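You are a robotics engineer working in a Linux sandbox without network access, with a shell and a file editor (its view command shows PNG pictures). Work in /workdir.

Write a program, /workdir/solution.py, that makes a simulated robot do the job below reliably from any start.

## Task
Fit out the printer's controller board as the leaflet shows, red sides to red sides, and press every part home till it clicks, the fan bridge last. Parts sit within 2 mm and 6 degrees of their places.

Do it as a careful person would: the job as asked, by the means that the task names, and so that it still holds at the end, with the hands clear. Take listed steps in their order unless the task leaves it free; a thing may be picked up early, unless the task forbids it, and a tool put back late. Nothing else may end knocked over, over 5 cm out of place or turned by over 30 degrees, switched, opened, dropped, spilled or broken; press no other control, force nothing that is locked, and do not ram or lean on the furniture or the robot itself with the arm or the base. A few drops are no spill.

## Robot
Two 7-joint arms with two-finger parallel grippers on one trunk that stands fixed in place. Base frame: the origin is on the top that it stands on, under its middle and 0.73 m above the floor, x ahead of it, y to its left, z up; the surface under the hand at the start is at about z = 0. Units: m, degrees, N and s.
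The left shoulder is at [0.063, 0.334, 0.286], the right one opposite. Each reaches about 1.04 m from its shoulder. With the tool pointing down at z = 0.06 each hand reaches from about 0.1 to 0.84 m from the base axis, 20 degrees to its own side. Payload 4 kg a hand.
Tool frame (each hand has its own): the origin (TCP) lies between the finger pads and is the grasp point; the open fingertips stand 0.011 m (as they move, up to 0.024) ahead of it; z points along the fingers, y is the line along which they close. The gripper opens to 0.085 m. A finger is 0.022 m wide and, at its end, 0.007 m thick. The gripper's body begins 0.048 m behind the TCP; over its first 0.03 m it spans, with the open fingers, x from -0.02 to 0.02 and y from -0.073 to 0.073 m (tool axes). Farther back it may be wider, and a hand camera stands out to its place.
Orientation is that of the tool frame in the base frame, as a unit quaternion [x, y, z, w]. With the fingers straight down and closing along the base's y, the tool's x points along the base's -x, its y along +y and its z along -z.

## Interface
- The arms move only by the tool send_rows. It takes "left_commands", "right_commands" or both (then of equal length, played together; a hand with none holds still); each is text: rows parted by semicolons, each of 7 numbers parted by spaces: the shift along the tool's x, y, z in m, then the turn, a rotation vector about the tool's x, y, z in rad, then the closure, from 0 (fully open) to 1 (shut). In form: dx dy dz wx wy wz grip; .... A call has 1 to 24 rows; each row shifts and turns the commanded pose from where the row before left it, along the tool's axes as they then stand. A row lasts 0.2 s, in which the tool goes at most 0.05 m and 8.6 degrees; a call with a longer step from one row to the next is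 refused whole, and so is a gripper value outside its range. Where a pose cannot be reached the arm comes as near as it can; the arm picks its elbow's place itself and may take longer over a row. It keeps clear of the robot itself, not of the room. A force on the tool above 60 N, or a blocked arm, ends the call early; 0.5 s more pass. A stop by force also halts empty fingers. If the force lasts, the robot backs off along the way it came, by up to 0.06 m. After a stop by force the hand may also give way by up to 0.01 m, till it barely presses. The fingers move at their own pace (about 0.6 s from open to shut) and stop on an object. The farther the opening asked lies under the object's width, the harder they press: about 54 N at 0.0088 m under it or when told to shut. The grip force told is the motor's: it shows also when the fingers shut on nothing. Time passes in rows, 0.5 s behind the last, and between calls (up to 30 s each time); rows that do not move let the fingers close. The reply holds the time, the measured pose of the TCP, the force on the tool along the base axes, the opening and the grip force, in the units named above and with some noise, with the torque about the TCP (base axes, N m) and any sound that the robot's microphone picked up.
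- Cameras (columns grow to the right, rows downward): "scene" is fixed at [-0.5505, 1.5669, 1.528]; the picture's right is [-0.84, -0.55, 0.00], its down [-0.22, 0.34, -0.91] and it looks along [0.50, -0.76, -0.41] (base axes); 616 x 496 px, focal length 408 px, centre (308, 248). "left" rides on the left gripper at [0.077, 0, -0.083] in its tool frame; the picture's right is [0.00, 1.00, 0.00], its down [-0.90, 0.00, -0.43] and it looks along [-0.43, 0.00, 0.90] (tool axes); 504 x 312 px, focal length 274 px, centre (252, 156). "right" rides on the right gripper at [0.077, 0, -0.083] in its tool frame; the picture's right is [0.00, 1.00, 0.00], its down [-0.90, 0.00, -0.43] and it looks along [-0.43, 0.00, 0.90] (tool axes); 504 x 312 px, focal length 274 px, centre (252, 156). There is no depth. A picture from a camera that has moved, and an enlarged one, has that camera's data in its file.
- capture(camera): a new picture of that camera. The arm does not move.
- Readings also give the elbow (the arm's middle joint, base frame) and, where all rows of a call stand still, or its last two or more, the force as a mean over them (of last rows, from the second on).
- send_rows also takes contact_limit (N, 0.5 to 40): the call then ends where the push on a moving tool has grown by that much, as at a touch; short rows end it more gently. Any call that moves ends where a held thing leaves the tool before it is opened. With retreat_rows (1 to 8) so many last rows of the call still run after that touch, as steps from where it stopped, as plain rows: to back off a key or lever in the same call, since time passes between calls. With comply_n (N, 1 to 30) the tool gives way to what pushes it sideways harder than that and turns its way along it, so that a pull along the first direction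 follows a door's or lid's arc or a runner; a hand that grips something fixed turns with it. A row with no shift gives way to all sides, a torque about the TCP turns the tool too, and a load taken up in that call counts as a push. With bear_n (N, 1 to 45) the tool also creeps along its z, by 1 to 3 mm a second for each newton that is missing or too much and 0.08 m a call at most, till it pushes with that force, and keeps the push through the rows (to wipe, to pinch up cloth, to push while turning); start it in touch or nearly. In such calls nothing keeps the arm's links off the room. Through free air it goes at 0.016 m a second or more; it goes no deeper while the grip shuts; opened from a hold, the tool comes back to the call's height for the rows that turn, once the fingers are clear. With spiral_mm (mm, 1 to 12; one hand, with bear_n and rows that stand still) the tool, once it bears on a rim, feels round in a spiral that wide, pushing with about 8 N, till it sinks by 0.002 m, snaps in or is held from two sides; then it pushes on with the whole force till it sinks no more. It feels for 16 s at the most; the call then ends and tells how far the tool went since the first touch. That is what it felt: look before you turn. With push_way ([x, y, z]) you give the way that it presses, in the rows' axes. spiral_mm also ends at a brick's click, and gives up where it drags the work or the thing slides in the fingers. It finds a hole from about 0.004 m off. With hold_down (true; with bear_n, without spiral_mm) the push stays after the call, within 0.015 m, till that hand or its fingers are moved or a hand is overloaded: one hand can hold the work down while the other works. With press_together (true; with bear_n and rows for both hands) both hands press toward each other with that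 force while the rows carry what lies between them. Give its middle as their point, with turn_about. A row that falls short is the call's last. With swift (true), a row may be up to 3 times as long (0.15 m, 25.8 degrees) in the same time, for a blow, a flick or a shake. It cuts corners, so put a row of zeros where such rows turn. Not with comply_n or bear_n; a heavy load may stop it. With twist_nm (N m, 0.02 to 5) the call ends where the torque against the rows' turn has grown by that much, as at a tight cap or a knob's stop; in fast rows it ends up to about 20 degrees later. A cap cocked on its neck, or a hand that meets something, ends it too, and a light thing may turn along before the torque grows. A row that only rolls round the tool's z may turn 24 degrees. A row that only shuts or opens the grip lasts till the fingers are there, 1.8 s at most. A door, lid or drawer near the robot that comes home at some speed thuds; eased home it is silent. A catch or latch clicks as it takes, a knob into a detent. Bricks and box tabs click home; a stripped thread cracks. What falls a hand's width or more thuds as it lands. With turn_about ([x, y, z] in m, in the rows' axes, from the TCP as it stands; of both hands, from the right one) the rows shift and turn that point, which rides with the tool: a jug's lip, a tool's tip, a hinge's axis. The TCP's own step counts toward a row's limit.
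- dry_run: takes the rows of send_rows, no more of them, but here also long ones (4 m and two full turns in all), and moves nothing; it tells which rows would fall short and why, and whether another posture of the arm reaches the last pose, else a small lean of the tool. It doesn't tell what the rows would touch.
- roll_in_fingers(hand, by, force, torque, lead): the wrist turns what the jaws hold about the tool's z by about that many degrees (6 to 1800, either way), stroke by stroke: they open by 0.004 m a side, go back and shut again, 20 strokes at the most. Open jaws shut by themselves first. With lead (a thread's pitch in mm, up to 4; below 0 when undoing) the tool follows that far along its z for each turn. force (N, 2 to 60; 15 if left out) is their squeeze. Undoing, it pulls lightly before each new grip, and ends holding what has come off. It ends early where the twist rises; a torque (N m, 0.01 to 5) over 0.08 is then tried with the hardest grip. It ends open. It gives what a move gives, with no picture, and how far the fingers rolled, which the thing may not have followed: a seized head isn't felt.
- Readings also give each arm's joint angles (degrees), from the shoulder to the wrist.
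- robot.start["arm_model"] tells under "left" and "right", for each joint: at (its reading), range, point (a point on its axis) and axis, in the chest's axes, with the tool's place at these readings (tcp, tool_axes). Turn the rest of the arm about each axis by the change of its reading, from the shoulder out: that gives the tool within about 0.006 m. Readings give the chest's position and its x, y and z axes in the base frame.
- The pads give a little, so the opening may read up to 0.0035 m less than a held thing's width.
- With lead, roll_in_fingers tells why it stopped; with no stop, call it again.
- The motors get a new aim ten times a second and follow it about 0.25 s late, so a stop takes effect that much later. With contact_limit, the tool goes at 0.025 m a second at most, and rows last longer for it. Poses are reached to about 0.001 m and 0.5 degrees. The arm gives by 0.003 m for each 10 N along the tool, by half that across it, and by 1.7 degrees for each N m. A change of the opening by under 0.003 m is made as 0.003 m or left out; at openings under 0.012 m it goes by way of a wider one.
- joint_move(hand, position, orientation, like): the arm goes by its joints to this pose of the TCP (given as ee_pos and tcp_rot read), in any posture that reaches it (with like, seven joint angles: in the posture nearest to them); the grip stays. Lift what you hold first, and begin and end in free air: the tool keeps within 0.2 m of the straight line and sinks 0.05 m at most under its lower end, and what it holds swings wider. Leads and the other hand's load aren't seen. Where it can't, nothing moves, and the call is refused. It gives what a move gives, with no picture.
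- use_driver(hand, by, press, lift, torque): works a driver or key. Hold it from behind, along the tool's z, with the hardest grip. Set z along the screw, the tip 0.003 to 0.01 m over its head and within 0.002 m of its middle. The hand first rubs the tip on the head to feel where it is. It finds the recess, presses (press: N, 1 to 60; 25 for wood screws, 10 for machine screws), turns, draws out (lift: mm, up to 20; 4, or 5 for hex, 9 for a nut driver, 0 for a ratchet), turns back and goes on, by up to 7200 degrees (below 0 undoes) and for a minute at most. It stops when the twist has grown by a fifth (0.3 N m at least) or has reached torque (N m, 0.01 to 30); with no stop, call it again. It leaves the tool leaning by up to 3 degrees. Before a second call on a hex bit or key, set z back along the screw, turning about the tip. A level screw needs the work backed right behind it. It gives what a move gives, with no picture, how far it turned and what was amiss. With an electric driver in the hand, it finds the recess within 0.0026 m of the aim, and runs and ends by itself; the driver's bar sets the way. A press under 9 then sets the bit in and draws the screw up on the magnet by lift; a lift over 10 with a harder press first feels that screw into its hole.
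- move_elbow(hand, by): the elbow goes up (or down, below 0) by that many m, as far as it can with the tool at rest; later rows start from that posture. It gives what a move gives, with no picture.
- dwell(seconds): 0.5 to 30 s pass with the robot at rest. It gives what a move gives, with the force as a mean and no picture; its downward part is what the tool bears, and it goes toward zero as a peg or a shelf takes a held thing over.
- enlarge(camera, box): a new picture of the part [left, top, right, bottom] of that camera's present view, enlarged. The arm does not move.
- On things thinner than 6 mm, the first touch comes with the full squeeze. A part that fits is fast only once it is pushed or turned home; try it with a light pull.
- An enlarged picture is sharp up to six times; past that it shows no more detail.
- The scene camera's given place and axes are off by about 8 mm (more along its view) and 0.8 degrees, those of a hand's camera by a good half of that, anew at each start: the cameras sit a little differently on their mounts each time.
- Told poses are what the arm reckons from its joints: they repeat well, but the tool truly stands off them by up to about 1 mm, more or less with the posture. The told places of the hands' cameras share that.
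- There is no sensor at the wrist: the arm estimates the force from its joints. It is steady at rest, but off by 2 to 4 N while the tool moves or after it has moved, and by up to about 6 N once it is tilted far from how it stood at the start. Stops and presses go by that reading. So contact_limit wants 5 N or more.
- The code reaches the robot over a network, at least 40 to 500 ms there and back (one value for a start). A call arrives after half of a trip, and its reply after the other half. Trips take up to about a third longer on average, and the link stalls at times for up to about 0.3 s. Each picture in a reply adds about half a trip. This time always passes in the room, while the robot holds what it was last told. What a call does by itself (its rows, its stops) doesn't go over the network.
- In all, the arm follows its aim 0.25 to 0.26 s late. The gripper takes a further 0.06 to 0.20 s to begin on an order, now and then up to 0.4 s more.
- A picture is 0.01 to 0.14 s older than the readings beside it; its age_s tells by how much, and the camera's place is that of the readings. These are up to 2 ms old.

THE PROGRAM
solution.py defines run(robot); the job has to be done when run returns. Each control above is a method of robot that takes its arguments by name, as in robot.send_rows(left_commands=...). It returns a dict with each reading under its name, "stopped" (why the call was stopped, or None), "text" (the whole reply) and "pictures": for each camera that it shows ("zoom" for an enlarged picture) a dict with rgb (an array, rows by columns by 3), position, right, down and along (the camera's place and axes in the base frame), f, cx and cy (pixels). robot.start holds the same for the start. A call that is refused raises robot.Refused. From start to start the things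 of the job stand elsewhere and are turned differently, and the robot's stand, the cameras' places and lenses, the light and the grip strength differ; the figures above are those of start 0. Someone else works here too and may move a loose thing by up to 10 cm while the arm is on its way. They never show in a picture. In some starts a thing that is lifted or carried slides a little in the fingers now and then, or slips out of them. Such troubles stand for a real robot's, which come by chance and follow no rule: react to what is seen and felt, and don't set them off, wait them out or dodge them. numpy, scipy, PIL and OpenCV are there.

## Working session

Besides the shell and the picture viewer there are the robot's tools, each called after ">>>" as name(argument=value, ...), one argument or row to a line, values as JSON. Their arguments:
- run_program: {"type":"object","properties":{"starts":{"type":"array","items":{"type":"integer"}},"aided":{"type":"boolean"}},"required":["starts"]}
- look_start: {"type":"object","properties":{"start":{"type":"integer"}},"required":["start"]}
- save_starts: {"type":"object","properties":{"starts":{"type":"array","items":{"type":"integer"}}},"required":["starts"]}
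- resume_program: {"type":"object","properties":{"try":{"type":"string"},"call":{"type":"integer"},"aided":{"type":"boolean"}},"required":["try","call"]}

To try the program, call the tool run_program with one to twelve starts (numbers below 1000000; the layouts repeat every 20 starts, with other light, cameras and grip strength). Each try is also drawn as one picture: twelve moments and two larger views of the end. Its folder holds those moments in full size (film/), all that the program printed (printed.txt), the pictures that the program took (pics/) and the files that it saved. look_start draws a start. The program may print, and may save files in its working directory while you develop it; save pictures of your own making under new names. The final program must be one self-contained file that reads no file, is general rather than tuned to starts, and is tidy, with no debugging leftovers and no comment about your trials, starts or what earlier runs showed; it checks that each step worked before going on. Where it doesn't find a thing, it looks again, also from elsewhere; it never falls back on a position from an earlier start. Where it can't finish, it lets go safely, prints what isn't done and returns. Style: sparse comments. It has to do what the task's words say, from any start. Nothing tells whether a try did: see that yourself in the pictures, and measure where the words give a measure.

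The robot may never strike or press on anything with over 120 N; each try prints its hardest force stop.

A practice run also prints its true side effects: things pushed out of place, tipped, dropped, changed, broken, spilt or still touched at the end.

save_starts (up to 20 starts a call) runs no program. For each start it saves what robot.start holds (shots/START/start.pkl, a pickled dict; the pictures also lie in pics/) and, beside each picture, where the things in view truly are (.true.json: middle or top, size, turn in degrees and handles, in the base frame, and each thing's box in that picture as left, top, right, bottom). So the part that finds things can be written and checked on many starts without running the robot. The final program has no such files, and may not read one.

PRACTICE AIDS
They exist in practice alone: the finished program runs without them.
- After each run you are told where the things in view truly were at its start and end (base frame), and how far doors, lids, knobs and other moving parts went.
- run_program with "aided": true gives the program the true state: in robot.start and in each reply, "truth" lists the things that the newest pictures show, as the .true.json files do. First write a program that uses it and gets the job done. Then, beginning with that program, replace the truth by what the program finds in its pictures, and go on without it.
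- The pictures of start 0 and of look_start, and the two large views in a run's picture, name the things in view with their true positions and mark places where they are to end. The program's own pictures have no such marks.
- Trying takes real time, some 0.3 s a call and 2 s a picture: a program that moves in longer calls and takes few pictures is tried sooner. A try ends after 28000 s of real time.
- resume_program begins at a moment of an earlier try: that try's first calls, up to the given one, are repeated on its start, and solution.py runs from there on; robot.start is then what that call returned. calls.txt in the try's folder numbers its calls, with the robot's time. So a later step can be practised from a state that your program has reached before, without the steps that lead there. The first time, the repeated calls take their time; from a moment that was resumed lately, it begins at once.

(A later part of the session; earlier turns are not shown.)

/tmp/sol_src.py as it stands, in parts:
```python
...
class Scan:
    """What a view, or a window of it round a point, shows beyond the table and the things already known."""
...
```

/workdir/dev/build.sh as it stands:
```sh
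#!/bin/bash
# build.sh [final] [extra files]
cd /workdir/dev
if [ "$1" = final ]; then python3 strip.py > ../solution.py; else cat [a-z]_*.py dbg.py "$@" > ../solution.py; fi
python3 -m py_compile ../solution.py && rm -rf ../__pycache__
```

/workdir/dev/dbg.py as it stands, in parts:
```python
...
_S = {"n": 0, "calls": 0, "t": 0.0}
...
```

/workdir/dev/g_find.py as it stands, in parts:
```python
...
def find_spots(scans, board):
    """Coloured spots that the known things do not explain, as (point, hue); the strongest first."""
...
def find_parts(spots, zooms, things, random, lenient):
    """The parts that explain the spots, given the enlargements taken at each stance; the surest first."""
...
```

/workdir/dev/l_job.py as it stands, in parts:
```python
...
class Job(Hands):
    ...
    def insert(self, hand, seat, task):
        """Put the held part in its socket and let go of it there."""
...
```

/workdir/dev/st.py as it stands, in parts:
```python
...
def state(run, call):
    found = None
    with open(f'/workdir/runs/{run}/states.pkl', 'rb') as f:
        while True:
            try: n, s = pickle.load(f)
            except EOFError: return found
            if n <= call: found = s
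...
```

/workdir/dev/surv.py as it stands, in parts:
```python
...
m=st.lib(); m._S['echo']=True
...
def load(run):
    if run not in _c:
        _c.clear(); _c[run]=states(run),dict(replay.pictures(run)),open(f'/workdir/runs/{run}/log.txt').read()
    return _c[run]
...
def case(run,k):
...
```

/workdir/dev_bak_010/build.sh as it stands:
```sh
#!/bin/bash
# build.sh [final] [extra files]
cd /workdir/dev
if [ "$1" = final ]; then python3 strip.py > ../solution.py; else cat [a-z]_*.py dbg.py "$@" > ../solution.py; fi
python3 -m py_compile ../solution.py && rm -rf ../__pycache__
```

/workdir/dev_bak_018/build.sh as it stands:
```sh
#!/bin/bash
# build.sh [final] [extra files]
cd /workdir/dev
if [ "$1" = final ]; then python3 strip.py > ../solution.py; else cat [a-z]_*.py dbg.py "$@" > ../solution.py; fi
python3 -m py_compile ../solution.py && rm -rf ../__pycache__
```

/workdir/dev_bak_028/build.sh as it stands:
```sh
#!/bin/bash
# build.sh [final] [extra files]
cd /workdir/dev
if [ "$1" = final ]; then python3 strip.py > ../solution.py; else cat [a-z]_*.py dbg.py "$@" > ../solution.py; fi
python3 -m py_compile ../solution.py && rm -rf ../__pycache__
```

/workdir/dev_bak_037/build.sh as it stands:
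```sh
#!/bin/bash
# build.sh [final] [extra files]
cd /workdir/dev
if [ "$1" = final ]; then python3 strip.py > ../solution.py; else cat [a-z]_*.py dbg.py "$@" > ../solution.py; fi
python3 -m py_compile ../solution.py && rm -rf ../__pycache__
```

View /workdir/pics/v.png

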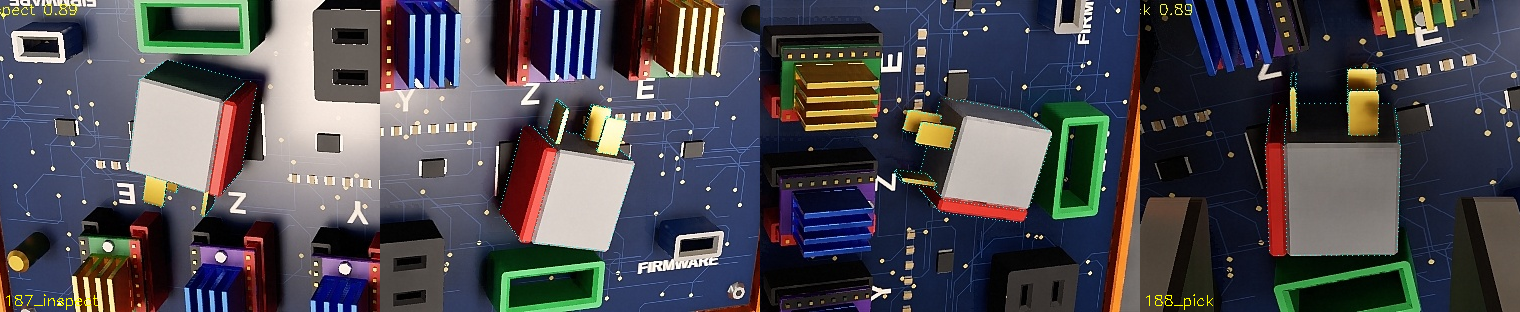

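```bash
cd /workdir; sed -n 1,125p dev/f_colour.py; sed -n 1,75p dev/g_find.py
```

```text
# ---------------------------------------------------------------- finding things by their colours

HUES = {"red": (1, 11), "orange": (26, 8), "gold": (46, 13), "green": (128, 26), "blue": (223, 16), "purple": (277, 22)}
LEVEL = np.array([1, 1, 0, 0, 0, 1])


def ramp(x, zero, one):
    return np.clip((x - zero) / (one - zero), 0, 1)


def table_pixels(rgb):
    pixels = rgb[::2, ::2].reshape(-1, 3) + 1.0
    plain = pixels[(np.ptp(pixels, axis=1) < 0.25 * pixels.max(1)) & (pixels.min(1) > 50) & (pixels.max(1) < 200)]
    return plain if len(plain) > 100 else np.full((1, 3), 150.0)


def white_balance(rgb):
    plain = table_pixels(rgb)
    return 1 / np.median(plain / plain.mean(1)[:, None], axis=0)


def memberships(rgb):
    """How well each pixel passes for each colour, allowing for glare and shade, and for the bare table."""
    top, low = rgb.max(2), rgb.min(2)
    hue = cv2.cvtColor(rgb, cv2.COLOR_RGB2HSV)[..., 0]
    tint = (top - low) / (top + 25)
    vivid = ramp(tint, 0.09, 0.24)
    plain, dark, bright = 1 - vivid, ramp(top, 60, 25), ramp(low, 185, 220)
    m = {name: vivid * np.exp(-0.5 * (((hue - mean + 180) % 360 - 180) / width) ** 2) for name, (mean, width) in HUES.items()}
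    m["navy"] = np.maximum(plain, np.minimum(2 * m["blue"], 1) * ramp(top - low, 135, 95))
    for name in HUES:
        m[name] = np.maximum(np.minimum(1.3 * m[name], 1), plain * np.maximum(0.65 * bright, 0.5 * dark))
    m["white"] = np.maximum(plain * (0.5 * ramp(top, 50, 100) + 0.5 * ramp(top, 150, 200)), ramp(tint, 0.3, 0.2) * ramp(low, 150, 190))
    m["grey"] = plain * (0.5 + 0.5 * ramp(top, 50, 90))
    m["black"] = np.maximum(dark, plain * (0.5 * ramp(top, 230, 170) + 0.5 * ramp(top, 110, 60)))
    m["metal"] = np.maximum(plain, 0.7)
    m["pin"] = np.maximum(m["gold"], 0.9 * plain)
    m["any"] = np.ones_like(top)
    return np.array([m[name] for name in COLOURS]), plain * (1 - bright) * (1 - 0.5 * dark)


class Scan:
    """What a view, or a window of it round a point, shows beyond the table and the things already known."""

    def __init__(self, view, things=(), point=None, half=0.03):
        self.view, self.eye, self.trust = view, view.pose[:3, 3], 1.0
        low, high, self.cell = np.zeros(2, int), view.size, 0.0016
        scale = view.f / np.linalg.norm(self.eye - (self.eye * [1, 1, 0] if point is None else point))
        if point is not None:
            low, high = (np.clip(view.project(point) + s * half * scale, 0, view.size).astype(int) for s in (-1, 1))
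            self.cell = half / 70
        self.step = max(1, int(self.cell * scale + 0.5))
        self.corner, self.size, self.cell = low, (high - low) // self.step, self.step / scale
        high = low + self.size * self.step
        small = cv2.resize(view.rgb[low[1]:high[1], low[0]:high[0]], tuple(self.size), interpolation=cv2.INTER_AREA)
        exposure = 150 / np.median(table_pixels(small)) if point is None else 1
        unclipped = ramp(np.float32(small.min(2, keepdims=True)), 250, 200)
        self.rgb = np.float32(exposure * small * (1 + (view.gain - 1) * unclipped))
        self.member, self.known = memberships(self.rgb)
        self.rays = np.float32(view.rays((np.indices(self.size).T + 0.5) * self.step + low - 0.5))
        self.depth, self.maps = np.full(small.shape[:2], 9, np.float32), {}
        for shape, T in view.fingers + [(t.shape, t.pose) for t in things]:
            self.add(shape, T)

    def cells(self, pixels):
        return (pixels + 0.5 - self.corner) / self.step

    def add(self, shape, T):
        margin = int(np.ceil(1.1 * MM / self.cell))
        cells = self.cells(self.view.project(apply(T, shape.corners)))
        x0, y0, x1, y1 = np.clip(np.r_[cells.min(0) - margin, cells.max(0) + margin + 1], 0, np.tile(self.size, 2)).astype(int)
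        if x0 == x1 or y0 == y1:
            return
        box = np.s_[y0:y1, x0:x1]
        hits = shape.cast(apply(inv(T), self.eye), self.rays[box].reshape(-1, 3) @ T[:3, :3]).reshape(-1, y1 - y0, x1 - x0)
        colours = np.where(np.isfinite(hits.min(0)), np.array([COLOURS.index(c) for c in shape.colours])[hits.argmin(0)], -1)
        for c in np.unique(colours[colours >= 0]):
            near = cv2.dilate(np.uint8(colours == c), np.ones((2 * margin + 1,) * 2))
            self.known[box] = np.maximum(self.known[box], near * self.member[c][box])
        self.depth[box], self.maps = np.minimum(self.depth[box], hits.min(0)), {}

    def darkness(self):
        """A copy in which what is plain and darker than the table round it passes for every colour."""
        twin, top = copy.copy(self), self.rgb.max(2)
        table = self.member[COLOURS.index("grey")] * ramp(top, 90, 120) * (self.depth == 9)
        shade = top * (cv2.GaussianBlur(table, (0, 0), 25) + 0.01) / (cv2.GaussianBlur(top * table, (0, 0), 25) + 1.5)
        dark = ramp(np.ptp(self.rgb, axis=2) / (top + 25), 0.24, 0.12) * (0.45 + 0.55 * ramp(shade, 0.95, 0.65))
        twin.member, twin.known, twin.depth, twin.maps = np.array([dark] * len(COLOURS)), 0 * top, self.depth.copy(), {}
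        return twin

    def surplus(self, hue):
        return np.maximum(self.member[COLOURS.index(hue)] - np.maximum(self.known, self.member[COLOURS.index("orange")]), 0)

    def unexplained(self, point, hue):
        u, v = np.clip(self.cells(self.view.project(point)), 0, self.size - 1).astype(int)
        return cv2.GaussianBlur(self.surplus(hue), (0, 0), 3 * MM / self.cell)[v, u]

    def evidence(self, shape, blur):
        maps, done = self.maps.setdefault(blur, (np.zeros(self.member.shape, np.float32), set()))
        for c in {COLOURS.index(name) for name in shape.colours} - done:
            maps[c] = cv2.GaussianBlur(self.member[c] - np.maximum(self.known, 0.5), (0, 0), max(0.3, blur * MM / self.cell))
            done.add(c)
        return maps

    def score(self, shape, poses, blur, count):
        """Area (mm2) in which a shape at each pose would explain the picture, less that in which it would not."""
        if len(poses) > 500:
            return np.concatenate([self.score(shape, poses[i:i + 500], blur, count) for i in range(0, len(poses), 500)])
        toward = np.einsum("nji,nj->ni", poses[:, :3, :3], self.eye - poses[:, :3, 3]) - shape.middle
        keys, which = np.unique((toward @ DIRECTIONS.T).argmax(1), return_inverse=True)
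        points, colours, area = (np.array(a)[which] for a in zip(*(shape.look(k, count) for k in keys)))
        relative = inv(self.view.pose) @ poses
        Q = points @ relative[:, :3, :3].transpose(0, 2, 1) + relative[:, None, :3, 3]
        cells = self.cells(self.view.f * Q[..., :2] / np.maximum(Q[..., 2:], 0.01) + self.view.centre)
        u, v = (np.clip(cells[..., k], 0, self.size[k] - 1).astype(int) for k in (0, 1))
        seen = (np.abs(cells[..., 0] - u) < 1.5) & (np.abs(cells[..., 1] - v) < 1.5) & (Q[..., 2] < self.depth[v, u] + 0.004)
        return (self.evidence(shape, blur)[colours, v, u] * seen).sum(1) * area * self.trust


def search(shape, poses, scans, stages, random, free=1, count=100, settle=None):
    """Hill climbing from many poses; stages are (kept, tries, mm, degrees). Gives poses and scores, the best first."""
    def rate(candidates, blur):
        return sum(scan.score(shape, candidates, blur, count) for scan in scans)


# ---------------------------------------------------------------- finding the things of the job

REACHES = (2, 1.6, 1.2, 1, 0.8, 0.6, 0.45, 0.3)
ANY_TURN = Rotation.random(1500, random_state=1).as_matrix()
SPOT_HUES = {"red": ("blue driver", "gold driver", "red fuse", "relay"), "gold": ("blue driver", "gold driver", "relay", "stick"),
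             "green": ("gold driver", "plug"), "blue": ("blue driver", "blue fuse"), "purple": ("blue driver",)}


@functools.cache
def resting_turns(shape):
    """For each broad face of a shape's hull, the turns in which the shape lies on it."""
    hull = ConvexHull(shape.corners)
    corners, normals = shape.corners[hull.simplices], hull.equations[:, :3]
    areas = np.linalg.norm(np.cross(corners[:, 1] - corners[:, 0], corners[:, 2] - corners[:, 0]), axis=1) / 2
    areas, faces = (normals @ normals.T > 0.999) @ areas, []
    for i in np.argsort(-areas):
        if areas[i] > 10 * MM ** 2 and all(normals[i] @ n < 0.985 for n in faces):
            faces.append(normals[i])
    faces = [n for n in faces if np.abs(n).max() > 0.95]
    return [np.array([turn(UP, yaw) @ Rotation.align_vectors(-UP, n)[0].as_matrix() for yaw in range(0, 360, 12)]) for n in faces]


def placed(turns, local, points):
    """Poses with the given turns that put a point of the shape at the given points."""
    poses = np.tile(np.eye(4), (len(turns), 1, 1))
    poses[:, :3, :3], poses[:, :3, 3] = turns, points - turns @ local
    return poses


def resting(shape, low, high, things=()):
    """A function that brings poses to between two heights over the table or, among the things, the board's or a holder's plate."""
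    corners = shape.corners[ConvexHull(shape.corners).vertices]

    def settle(poses):
        points, floor = corners @ poses[:, :3, :3].transpose(0, 2, 1) + poses[:, None, :3, 3], 0
        for top, T in [(t.shape.hi[0], t.pose) for t in things if t.name in ("board", "holder")]:
            floor = floor + top[2] * (np.abs(apply(inv(T), points)) < top - 2 * MM)[..., :2].all(2)
        lowest = (points[..., 2] - floor).min(1)
        poses[:, 2, 3] += np.clip(lowest, low, high) - lowest
        return poses
    return settle


def showing(views, point, radius):
    """The views in which a point is well inside and not behind a finger."""
    inside = [v for v in views if v.inside(v.project(point), radius * v.f / np.linalg.norm(point - v.pose[:3, 3]))]
    return [v for v in inside if not v.hidden(point[None])[0]]


def guesses(shape, point, hue, scans, things, random):
    """Poses, lying on a face or at any slant, in which a shape would explain a coloured spot and what is round it."""
    tinted = np.array([c == hue or (c, hue) == ("pin", "gold") for c in shape.colours])
    local = np.average((shape.lo + shape.hi)[tinted] / 2, 0, np.prod(shape.hi - shape.lo, 1)[tinted]) if tinted.any() else shape.middle
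    settle, found = resting(shape, -0.0005, 0.025, things), []
    for turns in resting_turns(shape):
        seeds = placed(np.tile(turns, (12, 1, 1)), local, point + random.normal(0, 0.003, (12 * len(turns), 3)))
        seeds[::2] = resting(shape, 0, 0, things)(seeds[::2])
        stages = [(12, 12, 2.5, 7), (5, 20, 1.6, 4), (3, 24, 0.7, 3)]
        poses, scores = search(shape, settle(seeds), scans, stages, random, LEVEL + [0, 0, 1, 0, 0, 0], settle=settle)
        found += zip(scores[:2], poses)
    seeds = placed(ANY_TURN, local, point + random.normal(0, 0.002, (len(ANY_TURN), 3)))
    stages = [(50, 12, 3, 14), (24, 20, 2, 9), (12, 24, 1.2, 5), (8, 24, 0.6, 3)]
    poses, scores = search(shape, settle(seeds), scans, stages, random, settle=settle)
    return sorted(found + list(zip(scores[:4], poses)), key=lambda f: -f[0])


def refine(shape, poses, scans, others):
    """Edge fit from several poses; gives the best pose, its edge support and its colour score for each view."""
    results = []
    for T in poses:
        T, support = fit_edges(shape, T, [s.view for s in scans], REACHES, others=others)
        results.append((T, support, sum(s.score(shape, T[None], 0.3, 400)[0] for s in scans) / sum(s.trust for s in scans)))
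    return max(results, key=lambda r: merit(*r[1:]))
```

```bash
cd /workdir; sed -n '/^def merit/,/^def bench_grid/p' dev/g_find.py; cat > /tmp/t5.py <<'E'
import sys; sys.path.insert(0,'/workdir/dev')
from surv import *
run='037_start121'; new=st.state('038_start121',150); S=load(run)[0]
for s in S.values(): s['mount']=new['mount']; s['zeros']=new['zeros']
m._S['echo']=False
import os; os.chdir('/tmp')
for k in map(int,sys.argv[1:]):
    job,far,zooms=case(run,k); job.board.pose=next(v['pose'] for n,_,v in new['things'] if n=='board')
    scans=[m.Scan(v,job.things) for v in far]; spots=m.find_spots(scans,job.board)
    spots=[s for s in spots if abs(s[0][0]-.25)<.03 and abs(s[0][1]+.045)<.03]
    m._S['echo']=True; print(k,[(t.name,t.middle) for t in m.find_parts(spots,zooms,job.things,job.random,len(far)>4)],flush=True)
E
python3 /tmp/t5.py 189 193 194 195 | cat
```

```text
def merit(support, score):
    return 300 * support + score


def nearby(things, point, reach=0.03):
    return [(t.shape, t.pose) for t in things if t.shape.distance(apply(inv(t.pose), point[None]))[0] < reach]


def identify(names, point, hue, scans, things, random):
    """The part, of those named, that is best seen at a spot: name, pose, edge support, colour score."""
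    tries = {name: guesses(SHAPES[name], point, hue, scans, things, random) for name in names}
    best, results = max(found[0][0] for found in tries.values()), []
    for name, found in tries.items():
        poses = [T for score, T in found[:8] if score > best - 0.25 * abs(best) - 30 * len(scans)]
        if poses:
            results.append((name, *refine(SHAPES[name], poses, scans, nearby(things, point))))
    return max(results, key=lambda r: merit(*r[2:]))


def bench_grid(board, z):
[0 0s] spot [ 0.251 -0.035  0.021] red [0.6  0.89 0.44 0.39] relay 0.8136 52.1141
[0 0s] spot [ 0.227 -0.043  0.021] blue [0.   0.02 0.32 0.71] blue fuse 0.3332 0.2487
189 [('relay', array([ 0.254, -0.047,  0.02 ]))]
[0 0s] spot [ 0.253 -0.035  0.021] red [0.79 0.42 0.26 0.39 0.7 ] relay 0.8569 1.6418
193 [('relay', array([ 0.254, -0.047,  0.019]))]
[0 0s] spot [ 0.251 -0.035  0.021] red [0.99 0.81 0.81 0.79 0.71] relay 0.8444 48.5626
[0 0s] spot [ 0.227 -0.041  0.013] blue [0.13 0.   0.   0.73 0.87 0.15 0.  ] blue fuse 0.3737 -20.9999
[0 0s] spot [ 0.227 -0.055  0.032] blue [0.12 0.   0.   0.69 0.68 0.   0.  ] blue fuse 0.3934 -17.1906
194 [('relay', array([ 0.253, -0.047,  0.02 ]))]
[0 0s] spot [ 0.249 -0.035  0.021] red [0.93 0.99 0.52 0.41 0.48 0.78 0.38] relay 0.8463 20.8403
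195 [('relay', array([ 0.253, -0.047,  0.02 ]))]
```

```bash
cd /workdir; dev/build.sh final && python3 /tmp/unused.py; dev/build.sh; df -h /workdir | tail -1
```

```text
def run
Counter({120: 60, 130: 52, 140: 1}) False
/dev/vda        252G   11G   71G  13% /
```

>>> run_program(
  starts=[121,142,145,148,151,153],
)

```text
start 121: the program ran to its end; ended at 4432 s after 2107 calls; force stops 0; side effects: none; picture: runs/039_start121/film.png
truly, at the start (base frame, m): blue motor driver middle [0.353, 0.032, 0.007], turned 138.0 degrees; gold motor driver middle [0.378, 0.265, 0.007], turned -146.0 degrees; grey relay middle [0.393, -0.268, 0.008], turned -93.0 degrees; memory stick middle [0.38, 0.135, 0.028], turned -92.0 degrees; fan bridge middle [0.288, -0.081, 0.022], turned -139.0 degrees; controller leaflet middle [0.522, -0.015, 0.133], turned -91.0 degrees; fuse holder middle [0.285, -0.215, 0.008], turned -90.0 degrees; driver holder middle [0.325, 0.138, 0.008], turned -92.0 degrees; extruder leaflet middle [0.528, -0.605, 0.133], turned -90.0 degrees; gearbox leaflet middle [0.731, -0.005, 0.133], turned 90.0 degrees; extruder cover middle [0.28, -0.605, 0.072], turned -90.0 degrees
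truly, at the end (base frame, m): blue motor driver middle [0.286, 0.017, 0.025], turned -90.0 degrees; gold motor driver middle [0.286, -0.067, 0.025], turned -90.0 degrees; red fuse middle [0.246, 0.033, 0.024], turned 90.0 degrees; blue fuse middle [0.224, 0.033, 0.024], turned 90.0 degrees; grey relay middle [0.232, -0.005, 0.029], turned -91.0 degrees; green terminal plug middle [0.226, -0.043, 0.025], turned 91.0 degrees; memory stick middle [0.232, -0.081, 0.032], turned 90.0 degrees; fan bridge middle [0.286, -0.025, 0.033], turned 90.0 degrees; feed knob middle [0.28, -0.605, 0.087], turned -90.0 degrees; black thumb nut middle [0.28, -0.566, 0.083], turned -90.0 degrees; extruder cover middle [0.28, -0.605, 0.072], turned -90.0 degrees; extruder leaflet middle [0.528, -0.605, 0.133], turned -90.0 degrees; red scrap tray middle [0.3, -0.795, 0.012], turned -90.0 degrees; new drive gear middle [0.25, -0.455, 0.01], turned -90.0 degrees
All parts are fitted.

start 142: the program ran to its end; ended at 2309 s after 1173 calls; force stops 0; side effects: none; picture: runs/039_start142/film.png
truly, at the start (base frame, m): blue motor driver middle [0.397, 0.259, 0.007], turned -35.0 degrees; gold motor driver middle [0.335, 0.251, 0.007], turned 121.0 degrees; grey relay middle [0.165, 0.148, 0.008], turned -3.0 degrees; green terminal plug middle [0.384, 0.334, 0.007], turned 128.0 degrees; fan bridge middle [0.076, 0.158, 0.022], turned -52.0 degrees; controller leaflet middle [0.522, 0.161, 0.133], turned -90.0 degrees; fuse holder middle [0.285, -0.015, 0.008], turned -90.0 degrees; driver holder middle [0.229, 0.391, 0.008], turned -90.0 degrees; gearbox leaflet middle [0.731, 0.195, 0.133], turned 90.0 degrees
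truly, at the end (base frame, m): blue motor driver middle [0.286, 0.217, 0.025], turned -90.0 degrees; blue motor driver middle [0.286, 0.189, 0.025], turned -90.0 degrees; blue motor driver middle [0.286, 0.161, 0.025], turned -90.0 degrees; gold motor driver middle [0.286, 0.133, 0.025], turned -90.0 degrees; red fuse middle [0.246, 0.233, 0.024], turned -90.0 degrees; blue fuse middle [0.224, 0.233, 0.024], turned -90.0 degrees; grey relay middle [0.232, 0.195, 0.029], turned -91.0 degrees; green terminal plug middle [0.226, 0.157, 0.025], turned 89.0 degrees; memory stick middle [0.232, 0.119, 0.032], turned 89.0 degrees; fan bridge middle [0.286, 0.175, 0.033], turned -90.0 degrees; red scrap tray middle [0.3, -0.595, 0.012], turned -90.0 degrees; extruder cover middle [0.28, -0.405, 0.072], turned -90.0 degrees; extruder leaflet middle [0.529, -0.405, 0.133], turned -90.0 degrees; driver holder middle [0.229, 0.391, 0.008], turned -90.0 degrees
All parts are fitted.

start 145: the program ran to its end; ended at 1936 s after 1021 calls; force stops 0; side effects: none; picture: runs/039_start145/film.png
truly, at the start (base frame, m): blue motor driver middle [0.203, 0.265, 0.012], turned 89.0 degrees; blue motor driver middle [0.175, 0.1, 0.007], turned 25.0 degrees; blue motor driver middle [0.068, 0.082, 0.007], turned -115.0 degrees; gold motor driver middle [0.203, -0.061, 0.007], turned -24.0 degrees; red fuse middle [0.156, 0.024, 0.002], turned -114.0 degrees; blue fuse middle [0.292, -0.165, 0.007], turned 32.0 degrees; grey relay middle [0.157, -0.218, 0.008], turned -170.0 degrees; green terminal plug middle [0.135, -0.093, 0.007], turned -142.0 degrees; memory stick middle [0.316, 0.329, 0.028], turned -71.0 degrees; fan bridge middle [0.352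, 0.023, 0.022], turned 49.0 degrees; controller leaflet middle [0.529, 0.075, 0.133], turned -90.0 degrees; fuse holder middle [0.301, -0.134, 0.008], turned -72.0 degrees; driver holder middle [0.264, 0.311, 0.008], turned -71.0 degrees; gearbox leaflet middle [0.731, 0.095, 0.133], turned 90.0 degrees
truly, at the end (base frame, m): blue motor driver middle [0.286, 0.061, 0.025], turned -90.0 degrees; blue motor driver middle [0.286, 0.089, 0.025], turned -90.0 degrees; blue motor driver middle [0.286, 0.117, 0.025], turned -90.0 degrees; gold motor driver middle [0.286, 0.033, 0.025], turned -90.0 degrees; red fuse middle [0.246, 0.133, 0.024], turned -90.0 degrees; blue fuse middle [0.224, 0.133, 0.024], turned 90.0 degrees; grey relay middle [0.232, 0.095, 0.029], turned -90.0 degrees; green terminal plug middle [0.226, 0.057, 0.025], turned -90.0 degrees; memory stick middle [0.232, 0.019, 0.032], turned -90.0 degrees; fan bridge middle [0.286, 0.075, 0.033], turned 90.0 degrees; feed knob middle [0.28, -0.505, 0.087], turned -90.0 degrees; extruder cover middle [0.28, -0.505, 0.072], turned -90.0 degrees; black thumb nut middle [0.28, -0.466, 0.083], turned -90.0 degrees; red scrap tray middle [0.3, -0.695, 0.012], turned -90.0 degrees; extruder leaflet middle [0.529, -0.505, 0.133], turned -90.0 degrees; new drive gear middle [0.25, -0.355, 0.01], turned -90.0 degrees
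All parts are fitted.

start 148: the program ran to its end; ended at 1967 s after 1077 calls; force stops 0; side effects: none; picture: runs/039_start148/film.png
truly, at the start (base frame, m): blue motor driver middle [0.086, 0.197, 0.007], turned -109.0 degrees; blue motor driver middle [0.236, 0.356, 0.011], turned -130.0 degrees; gold motor driver middle [0.306, 0.538, 0.007], turned 3.0 degrees; blue fuse middle [0.184, -0.072, 0.002], turned -152.0 degrees; grey relay middle [0.102, 0.112, 0.008], turned 9.0 degrees; green terminal plug middle [0.288, 0.08, 0.012], turned 171.0 degrees; fan bridge middle [0.377, 0.213, 0.022], turned 103.0 degrees; fuse holder middle [0.283, 0.05, 0.008], turned -93.0 degrees; controller leaflet middle [0.529, 0.225, 0.133], turned -90.0 degrees; new drive gear middle [0.25, -0.205, 0.01], turned -90.0 degrees; driver holder middle [0.202, 0.434, 0.008], turned -119.0 degrees; black thumb nut middle [0.28, -0.316, 0.083], turned -90.0 degrees
truly, at the end (base frame, m): blue motor driver middle [0.286, 0.267, 0.025], turned -90.0 degrees; blue motor driver middle [0.286, 0.211, 0.025], turned -90.0 degrees; blue motor driver middle [0.286, 0.239, 0.025], turned -90.0 degrees; gold motor driver middle [0.286, 0.183, 0.025], turned -90.0 degrees; red fuse middle [0.246, 0.283, 0.024], turned -90.0 degrees; blue fuse middle [0.224, 0.283, 0.024], turned 90.0 degrees; grey relay middle [0.232, 0.245, 0.029], turned -91.0 degrees; green terminal plug middle [0.226, 0.207, 0.025], turned 90.0 degrees; memory stick middle [0.232, 0.169, 0.032], turned 90.0 degrees; fan bridge middle [0.286, 0.225, 0.033], turned 90.0 degrees; red scrap tray middle [0.3, -0.545, 0.012], turned -90.0 degrees; feed knob middle [0.28, -0.355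, 0.087], turned -90.0 degrees; extruder cover middle [0.28, -0.355, 0.072], turned -90.0 degrees; driver holder middle [0.202, 0.434, 0.008], turned -119.0 degrees; black thumb nut middle [0.28, -0.316, 0.083], turned -90.0 degrees; extruder leaflet middle [0.529, -0.355, 0.133], turned -90.0 degrees
All parts are fitted.

start 151: the program ran to its end; ended at 2238 s after 1051 calls; force stops 0; side effects: none; picture: runs/039_start151/film.png
truly, at the start (base frame, m): blue motor driver middle [0.271, 0.136, 0.007], turned 25.0 degrees; gold motor driver middle [0.342, 0.132, 0.007], turned -128.0 degrees; blue fuse middle [0.37, -0.301, 0.002], turned 0.0 degrees; grey relay middle [0.402, 0.073, 0.008], turned 139.0 degrees; green terminal plug middle [0.305, -0.137, 0.007], turned -13.0 degrees; fan bridge middle [0.377, -0.046, 0.022], turned -77.0 degrees; controller leaflet middle [0.529, -0.025, 0.133], turned -90.0 degrees; fuse holder middle [0.285, -0.215, 0.008], turned -90.0 degrees; driver holder middle [0.186, 0.203, 0.008], turned -81.0 degrees
truly, at the end (base frame, m): blue motor driver middle [0.286, -0.039, 0.025], turned -90.0 degrees; gold motor driver middle [0.286, -0.067, 0.025], turned -90.0 degrees; red fuse middle [0.246, 0.033, 0.024], turned 90.0 degrees; blue fuse middle [0.224, 0.033, 0.024], turned 90.0 degrees; grey relay middle [0.232, -0.005, 0.029], turned -91.0 degrees; green terminal plug middle [0.226, -0.043, 0.025], turned 90.0 degrees; memory stick middle [0.232, -0.082, 0.033], turned -90.0 degrees; fan bridge middle [0.286, -0.025, 0.033], turned -90.0 degrees; feed knob middle [0.28, -0.605, 0.087], turned -90.0 degrees; black thumb nut middle [0.28, -0.566, 0.083], turned -90.0 degrees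; extruder cover middle [0.28, -0.605, 0.072], turned -90.0 degrees; extruder leaflet middle [0.528, -0.605, 0.133], turned -90.0 degrees; red scrap tray middle [0.3, -0.795, 0.012], turned -90.0 degrees; new drive gear middle [0.25, -0.455, 0.01], turned -90.0 degrees
All parts are fitted.

start 153: the program ran to its end; ended at 3433 s after 1809 calls; force stops 0; side effects: none; picture: runs/039_start153/film.png
truly, at the start (base frame, m): blue motor driver middle [0.358, 0.133, 0.007], turned -134.0 degrees; blue motor driver middle [0.183, 0.303, 0.007], turned 57.0 degrees; gold motor driver middle [0.084, 0.136, 0.007], turned -143.0 degrees; red fuse middle [0.337, -0.272, 0.002], turned -118.0 degrees; grey relay middle [0.166, -0.05, 0.013], turned -114.0 degrees; green terminal plug middle [0.158, 0.061, 0.007], turned 16.0 degrees; fan bridge middle [0.367, 0.042, 0.022], turned -84.0 degrees; controller leaflet middle [0.529, 0.075, 0.133], turned -90.0 degrees; gearbox leaflet middle [0.731, 0.095, 0.133], turned 90.0 degrees; driver holder middle [0.295, 0.261, 0.008], turned -93.0 degrees; fuse holder middle [0.158, -0.085, 0.008], turned -100.0 degrees
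truly, at the end (base frame, m): blue motor driver middle [0.286, 0.061, 0.025], turned -90.0 degrees; blue motor driver middle [0.286, 0.089, 0.025], turned -90.0 degrees; blue motor driver middle [0.286, 0.117, 0.025], turned -90.0 degrees; gold motor driver middle [0.286, 0.033, 0.025], turned -90.0 degrees; red fuse middle [0.246, 0.133, 0.024], turned -90.0 degrees; blue fuse middle [0.224, 0.133, 0.024], turned -90.0 degrees; grey relay middle [0.232, 0.095, 0.029], turned -90.0 degrees; green terminal plug middle [0.226, 0.057, 0.025], turned 91.0 degrees; memory stick middle [0.232, 0.018, 0.032], turned -90.0 degrees; fan bridge middle [0.286, 0.075, 0.033], turned -90.0 degrees; feed knob middle [0.28, -0.505, 0.087], turned -90.0 degrees; extruder cover middle [0.28, -0.505, 0.072], turned -90.0 degrees; black thumb nut middle [0.28, -0.466, 0.083], turned -90.0 degrees; red scrap tray middle [0.3, -0.695, 0.012], turned -90.0 degrees; extruder leaflet middle [0.528, -0.505, 0.133], turned -90.0 degrees
All parts are fitted.
```

```bash
cd /workdir; ls runs | tail -8; for d in runs/039_*; do echo $d; grep -c snap $d/log.txt; grep -E "TROUBLE|BUG" $d/log.txt | cut -c1-220; cat $d/printed.txt | tail -3; done; python3 /tmp/slips.py 039
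```

```text
038_start112
038_start121
039_start121
039_start142
039_start145
039_start148
039_start151
039_start153
runs/039_start121
10
[171 433s] TROUBLE the right arm was stopped: stopped (right hand): the held thing left the tool; the commanded pose is now the measured one
[352 801s] TROUBLE something is in the way of the right hand
[509 1148s] TROUBLE something is in the way of the right hand
[607 1370s] TROUBLE something is in the way of the right hand
[755 1683s] TROUBLE the left arm was stopped: stopped (left hand): the held thing left the tool; the commanded pose is now the measured one
[954 2094s] TROUBLE the left arm was stopped: stopped (left hand): the held thing left the tool; the commanded pose is now the measured one
[1112 2468s] TROUBLE the right arm was stopped: stopped (right hand): the held thing left the tool; the commanded pose is now the measured one
[1287 2741s] TROUBLE the red fuse has moved
[1751 3658s] TROUBLE the stick is not where it was
[1846 3897s] TROUBLE the left arm was stopped: stopped (left hand): the held thing left the tool; the commanded pose is now the measured one
All parts are fitted.
runs/039_start142
10
All parts are fitted.
runs/039_start145
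10
All parts are fitted.
runs/039_start148
10
All parts are fitted.
runs/039_start151
10
All parts are fitted.
runs/039_start153
10
[377 825s] TROUBLE the blue driver has moved
[476 1029s] TROUBLE the right arm was stopped: stopped (right hand): the held thing left the tool; the commanded pose is now the measured one
[1049 2038s] TROUBLE the left arm was stopped: stopped (left hand): the held thing left the tool; the commanded pose is now the measured one
[1102 2165s] TROUBLE no relay is to be seen
[1175 2333s] TROUBLE the right hand was stopped: stopped in row 4 (right hand): the held thing left the tool; the commanded pose is now the measured one
[1355 2600s] TROUBLE something is in the way of the right hand
[1382 2658s] TROUBLE something is in the way of the left hand
[1532 2930s] TROUBLE the right arm was stopped: stopped (right hand): the held thing left the tool; the commanded pose is now the measured one
All parts are fitted.
039_start121 picks 31
   171 blue driver right jm  F 20.7 since grip 5 s dur 4.1 [358.  27. 100.] [333.  55. 106.] z [  1.   0. -10.] -> [[236, 168, 7], [63, 237, 7], [383, 47, 10]]
   755 gold driver left jm thud F 16.2 since grip 5 s dur 5.2 [382. 267. 101.] [368. 230. 120.] z [-3. -3. -9.] -> [[286, 312, 7]]
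   954 red fuse left jm  F 16.6 since grip 5 s dur 4.9 [ 274. -309.   99.] [ 282. -279.  102.] z [ -2.  -0. -10.] -> [[236, -281, 3]]
   1112 red fuse right jm  F 40.5 since grip 29 s dur 2.0 [277.   7. 119.] [263.  18. 119.] z [ -1.   0. -10.] -> [[316, 72, 2]]
   1846 stick left jm thud F 42.6 since grip 18 s dur 2.1 [248. 123. 133.] [246.  85. 131.] z [-5. -2. -8.] -> [[272, 73, 6]]
   1922 stick right rows  F 16.2 since grip 22 s dur 2.2 [224. 255.  45.] [226. 255.  32.] z [ -0.  -0. -10.] -> None
039_start142 picks 23
039_start145 picks 19
039_start148 picks 20
039_start151 picks 19
039_start153 picks 24
   476 blue driver right jm  F 19.5 since grip 5 s dur 4.3 [ 327. -177.   99.] [ 309. -155.  110.] z [ -0.  -1. -10.] -> [[308, -271, 7]]
   1049 relay left jm  F 49.6 since grip 24 s dur 2.7 [233.  44. 125.] [234.  81. 124.] z [  0.   1. -10.] -> []
   1175 bridge right rows  F 49.8 since grip 3 s dur 1.2 [367.  46.  72.] [366.  45. 132.] z [  0.   0. -10.] -> [[362, 42, 22]]
   1532 plug right jm  F 19.4 since grip 5 s dur 3.2 [155.  69. 102.] [196.   2. 109.] z [ -2.   0. -10.] -> [[178, 43, 7]]
```

```bash
cd /workdir; cat dev/build.sh; wc -l dev/*.py; cat dev/strip.py
```

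```text
#!/bin/bash
# build.sh [final] [extra files]
cd /workdir/dev
if [ "$1" = final ]; then python3 strip.py > ../solution.py; else cat [a-z]_*.py dbg.py "$@" > ../solution.py; fi
python3 -m py_compile ../solution.py && rm -rf ../__pycache__
    66 dev/a_geom.py
    88 dev/b_model.py
    16 dev/br.py
   137 dev/c_arm.py
    16 dev/cmp.py
    24 dev/colstat.py
    90 dev/d_things.py
   108 dev/dbg.py
    93 dev/e_edges.py
     4 dev/ed.py
   142 dev/f_colour.py
    23 dev/fitbig.py
    43 dev/fitboard.py
    57 dev/fitparts.py
   277 dev/g_find.py
    24 dev/gt.py
   243 dev/h_motion.py
    23 dev/held.py
    27 dev/hold.py
   142 dev/i_grasp.py
   214 dev/j_look.py
   276 dev/k_job.py
   246 dev/l_job.py
    19 dev/lg.py
    14 dev/mos.py
    93 dev/off.py
     6 dev/pk.py
    52 dev/replay.py
    17 dev/show.py
    31 dev/st.py
     6 dev/strip.py
    51 dev/surv.py
    41 dev/testfind.py
    79 dev/tmp_collect.py
  2788 total
import glob, re
src = "".join(open(f).read() for f in sorted(glob.glob('/workdir/dev/[a-z]_*.py')))
src = "\n".join(l.rstrip() for l in src.splitlines() if not re.match(r"\s*debug\w*\(", l)) + "\n"
src = re.sub(r"\n+(# -{20,} .*)\n+", r"\n\n\n\1\n\n", src)
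src = re.sub(r"\n{4,}", "\n\n\n", src)
print(src, end="")
```

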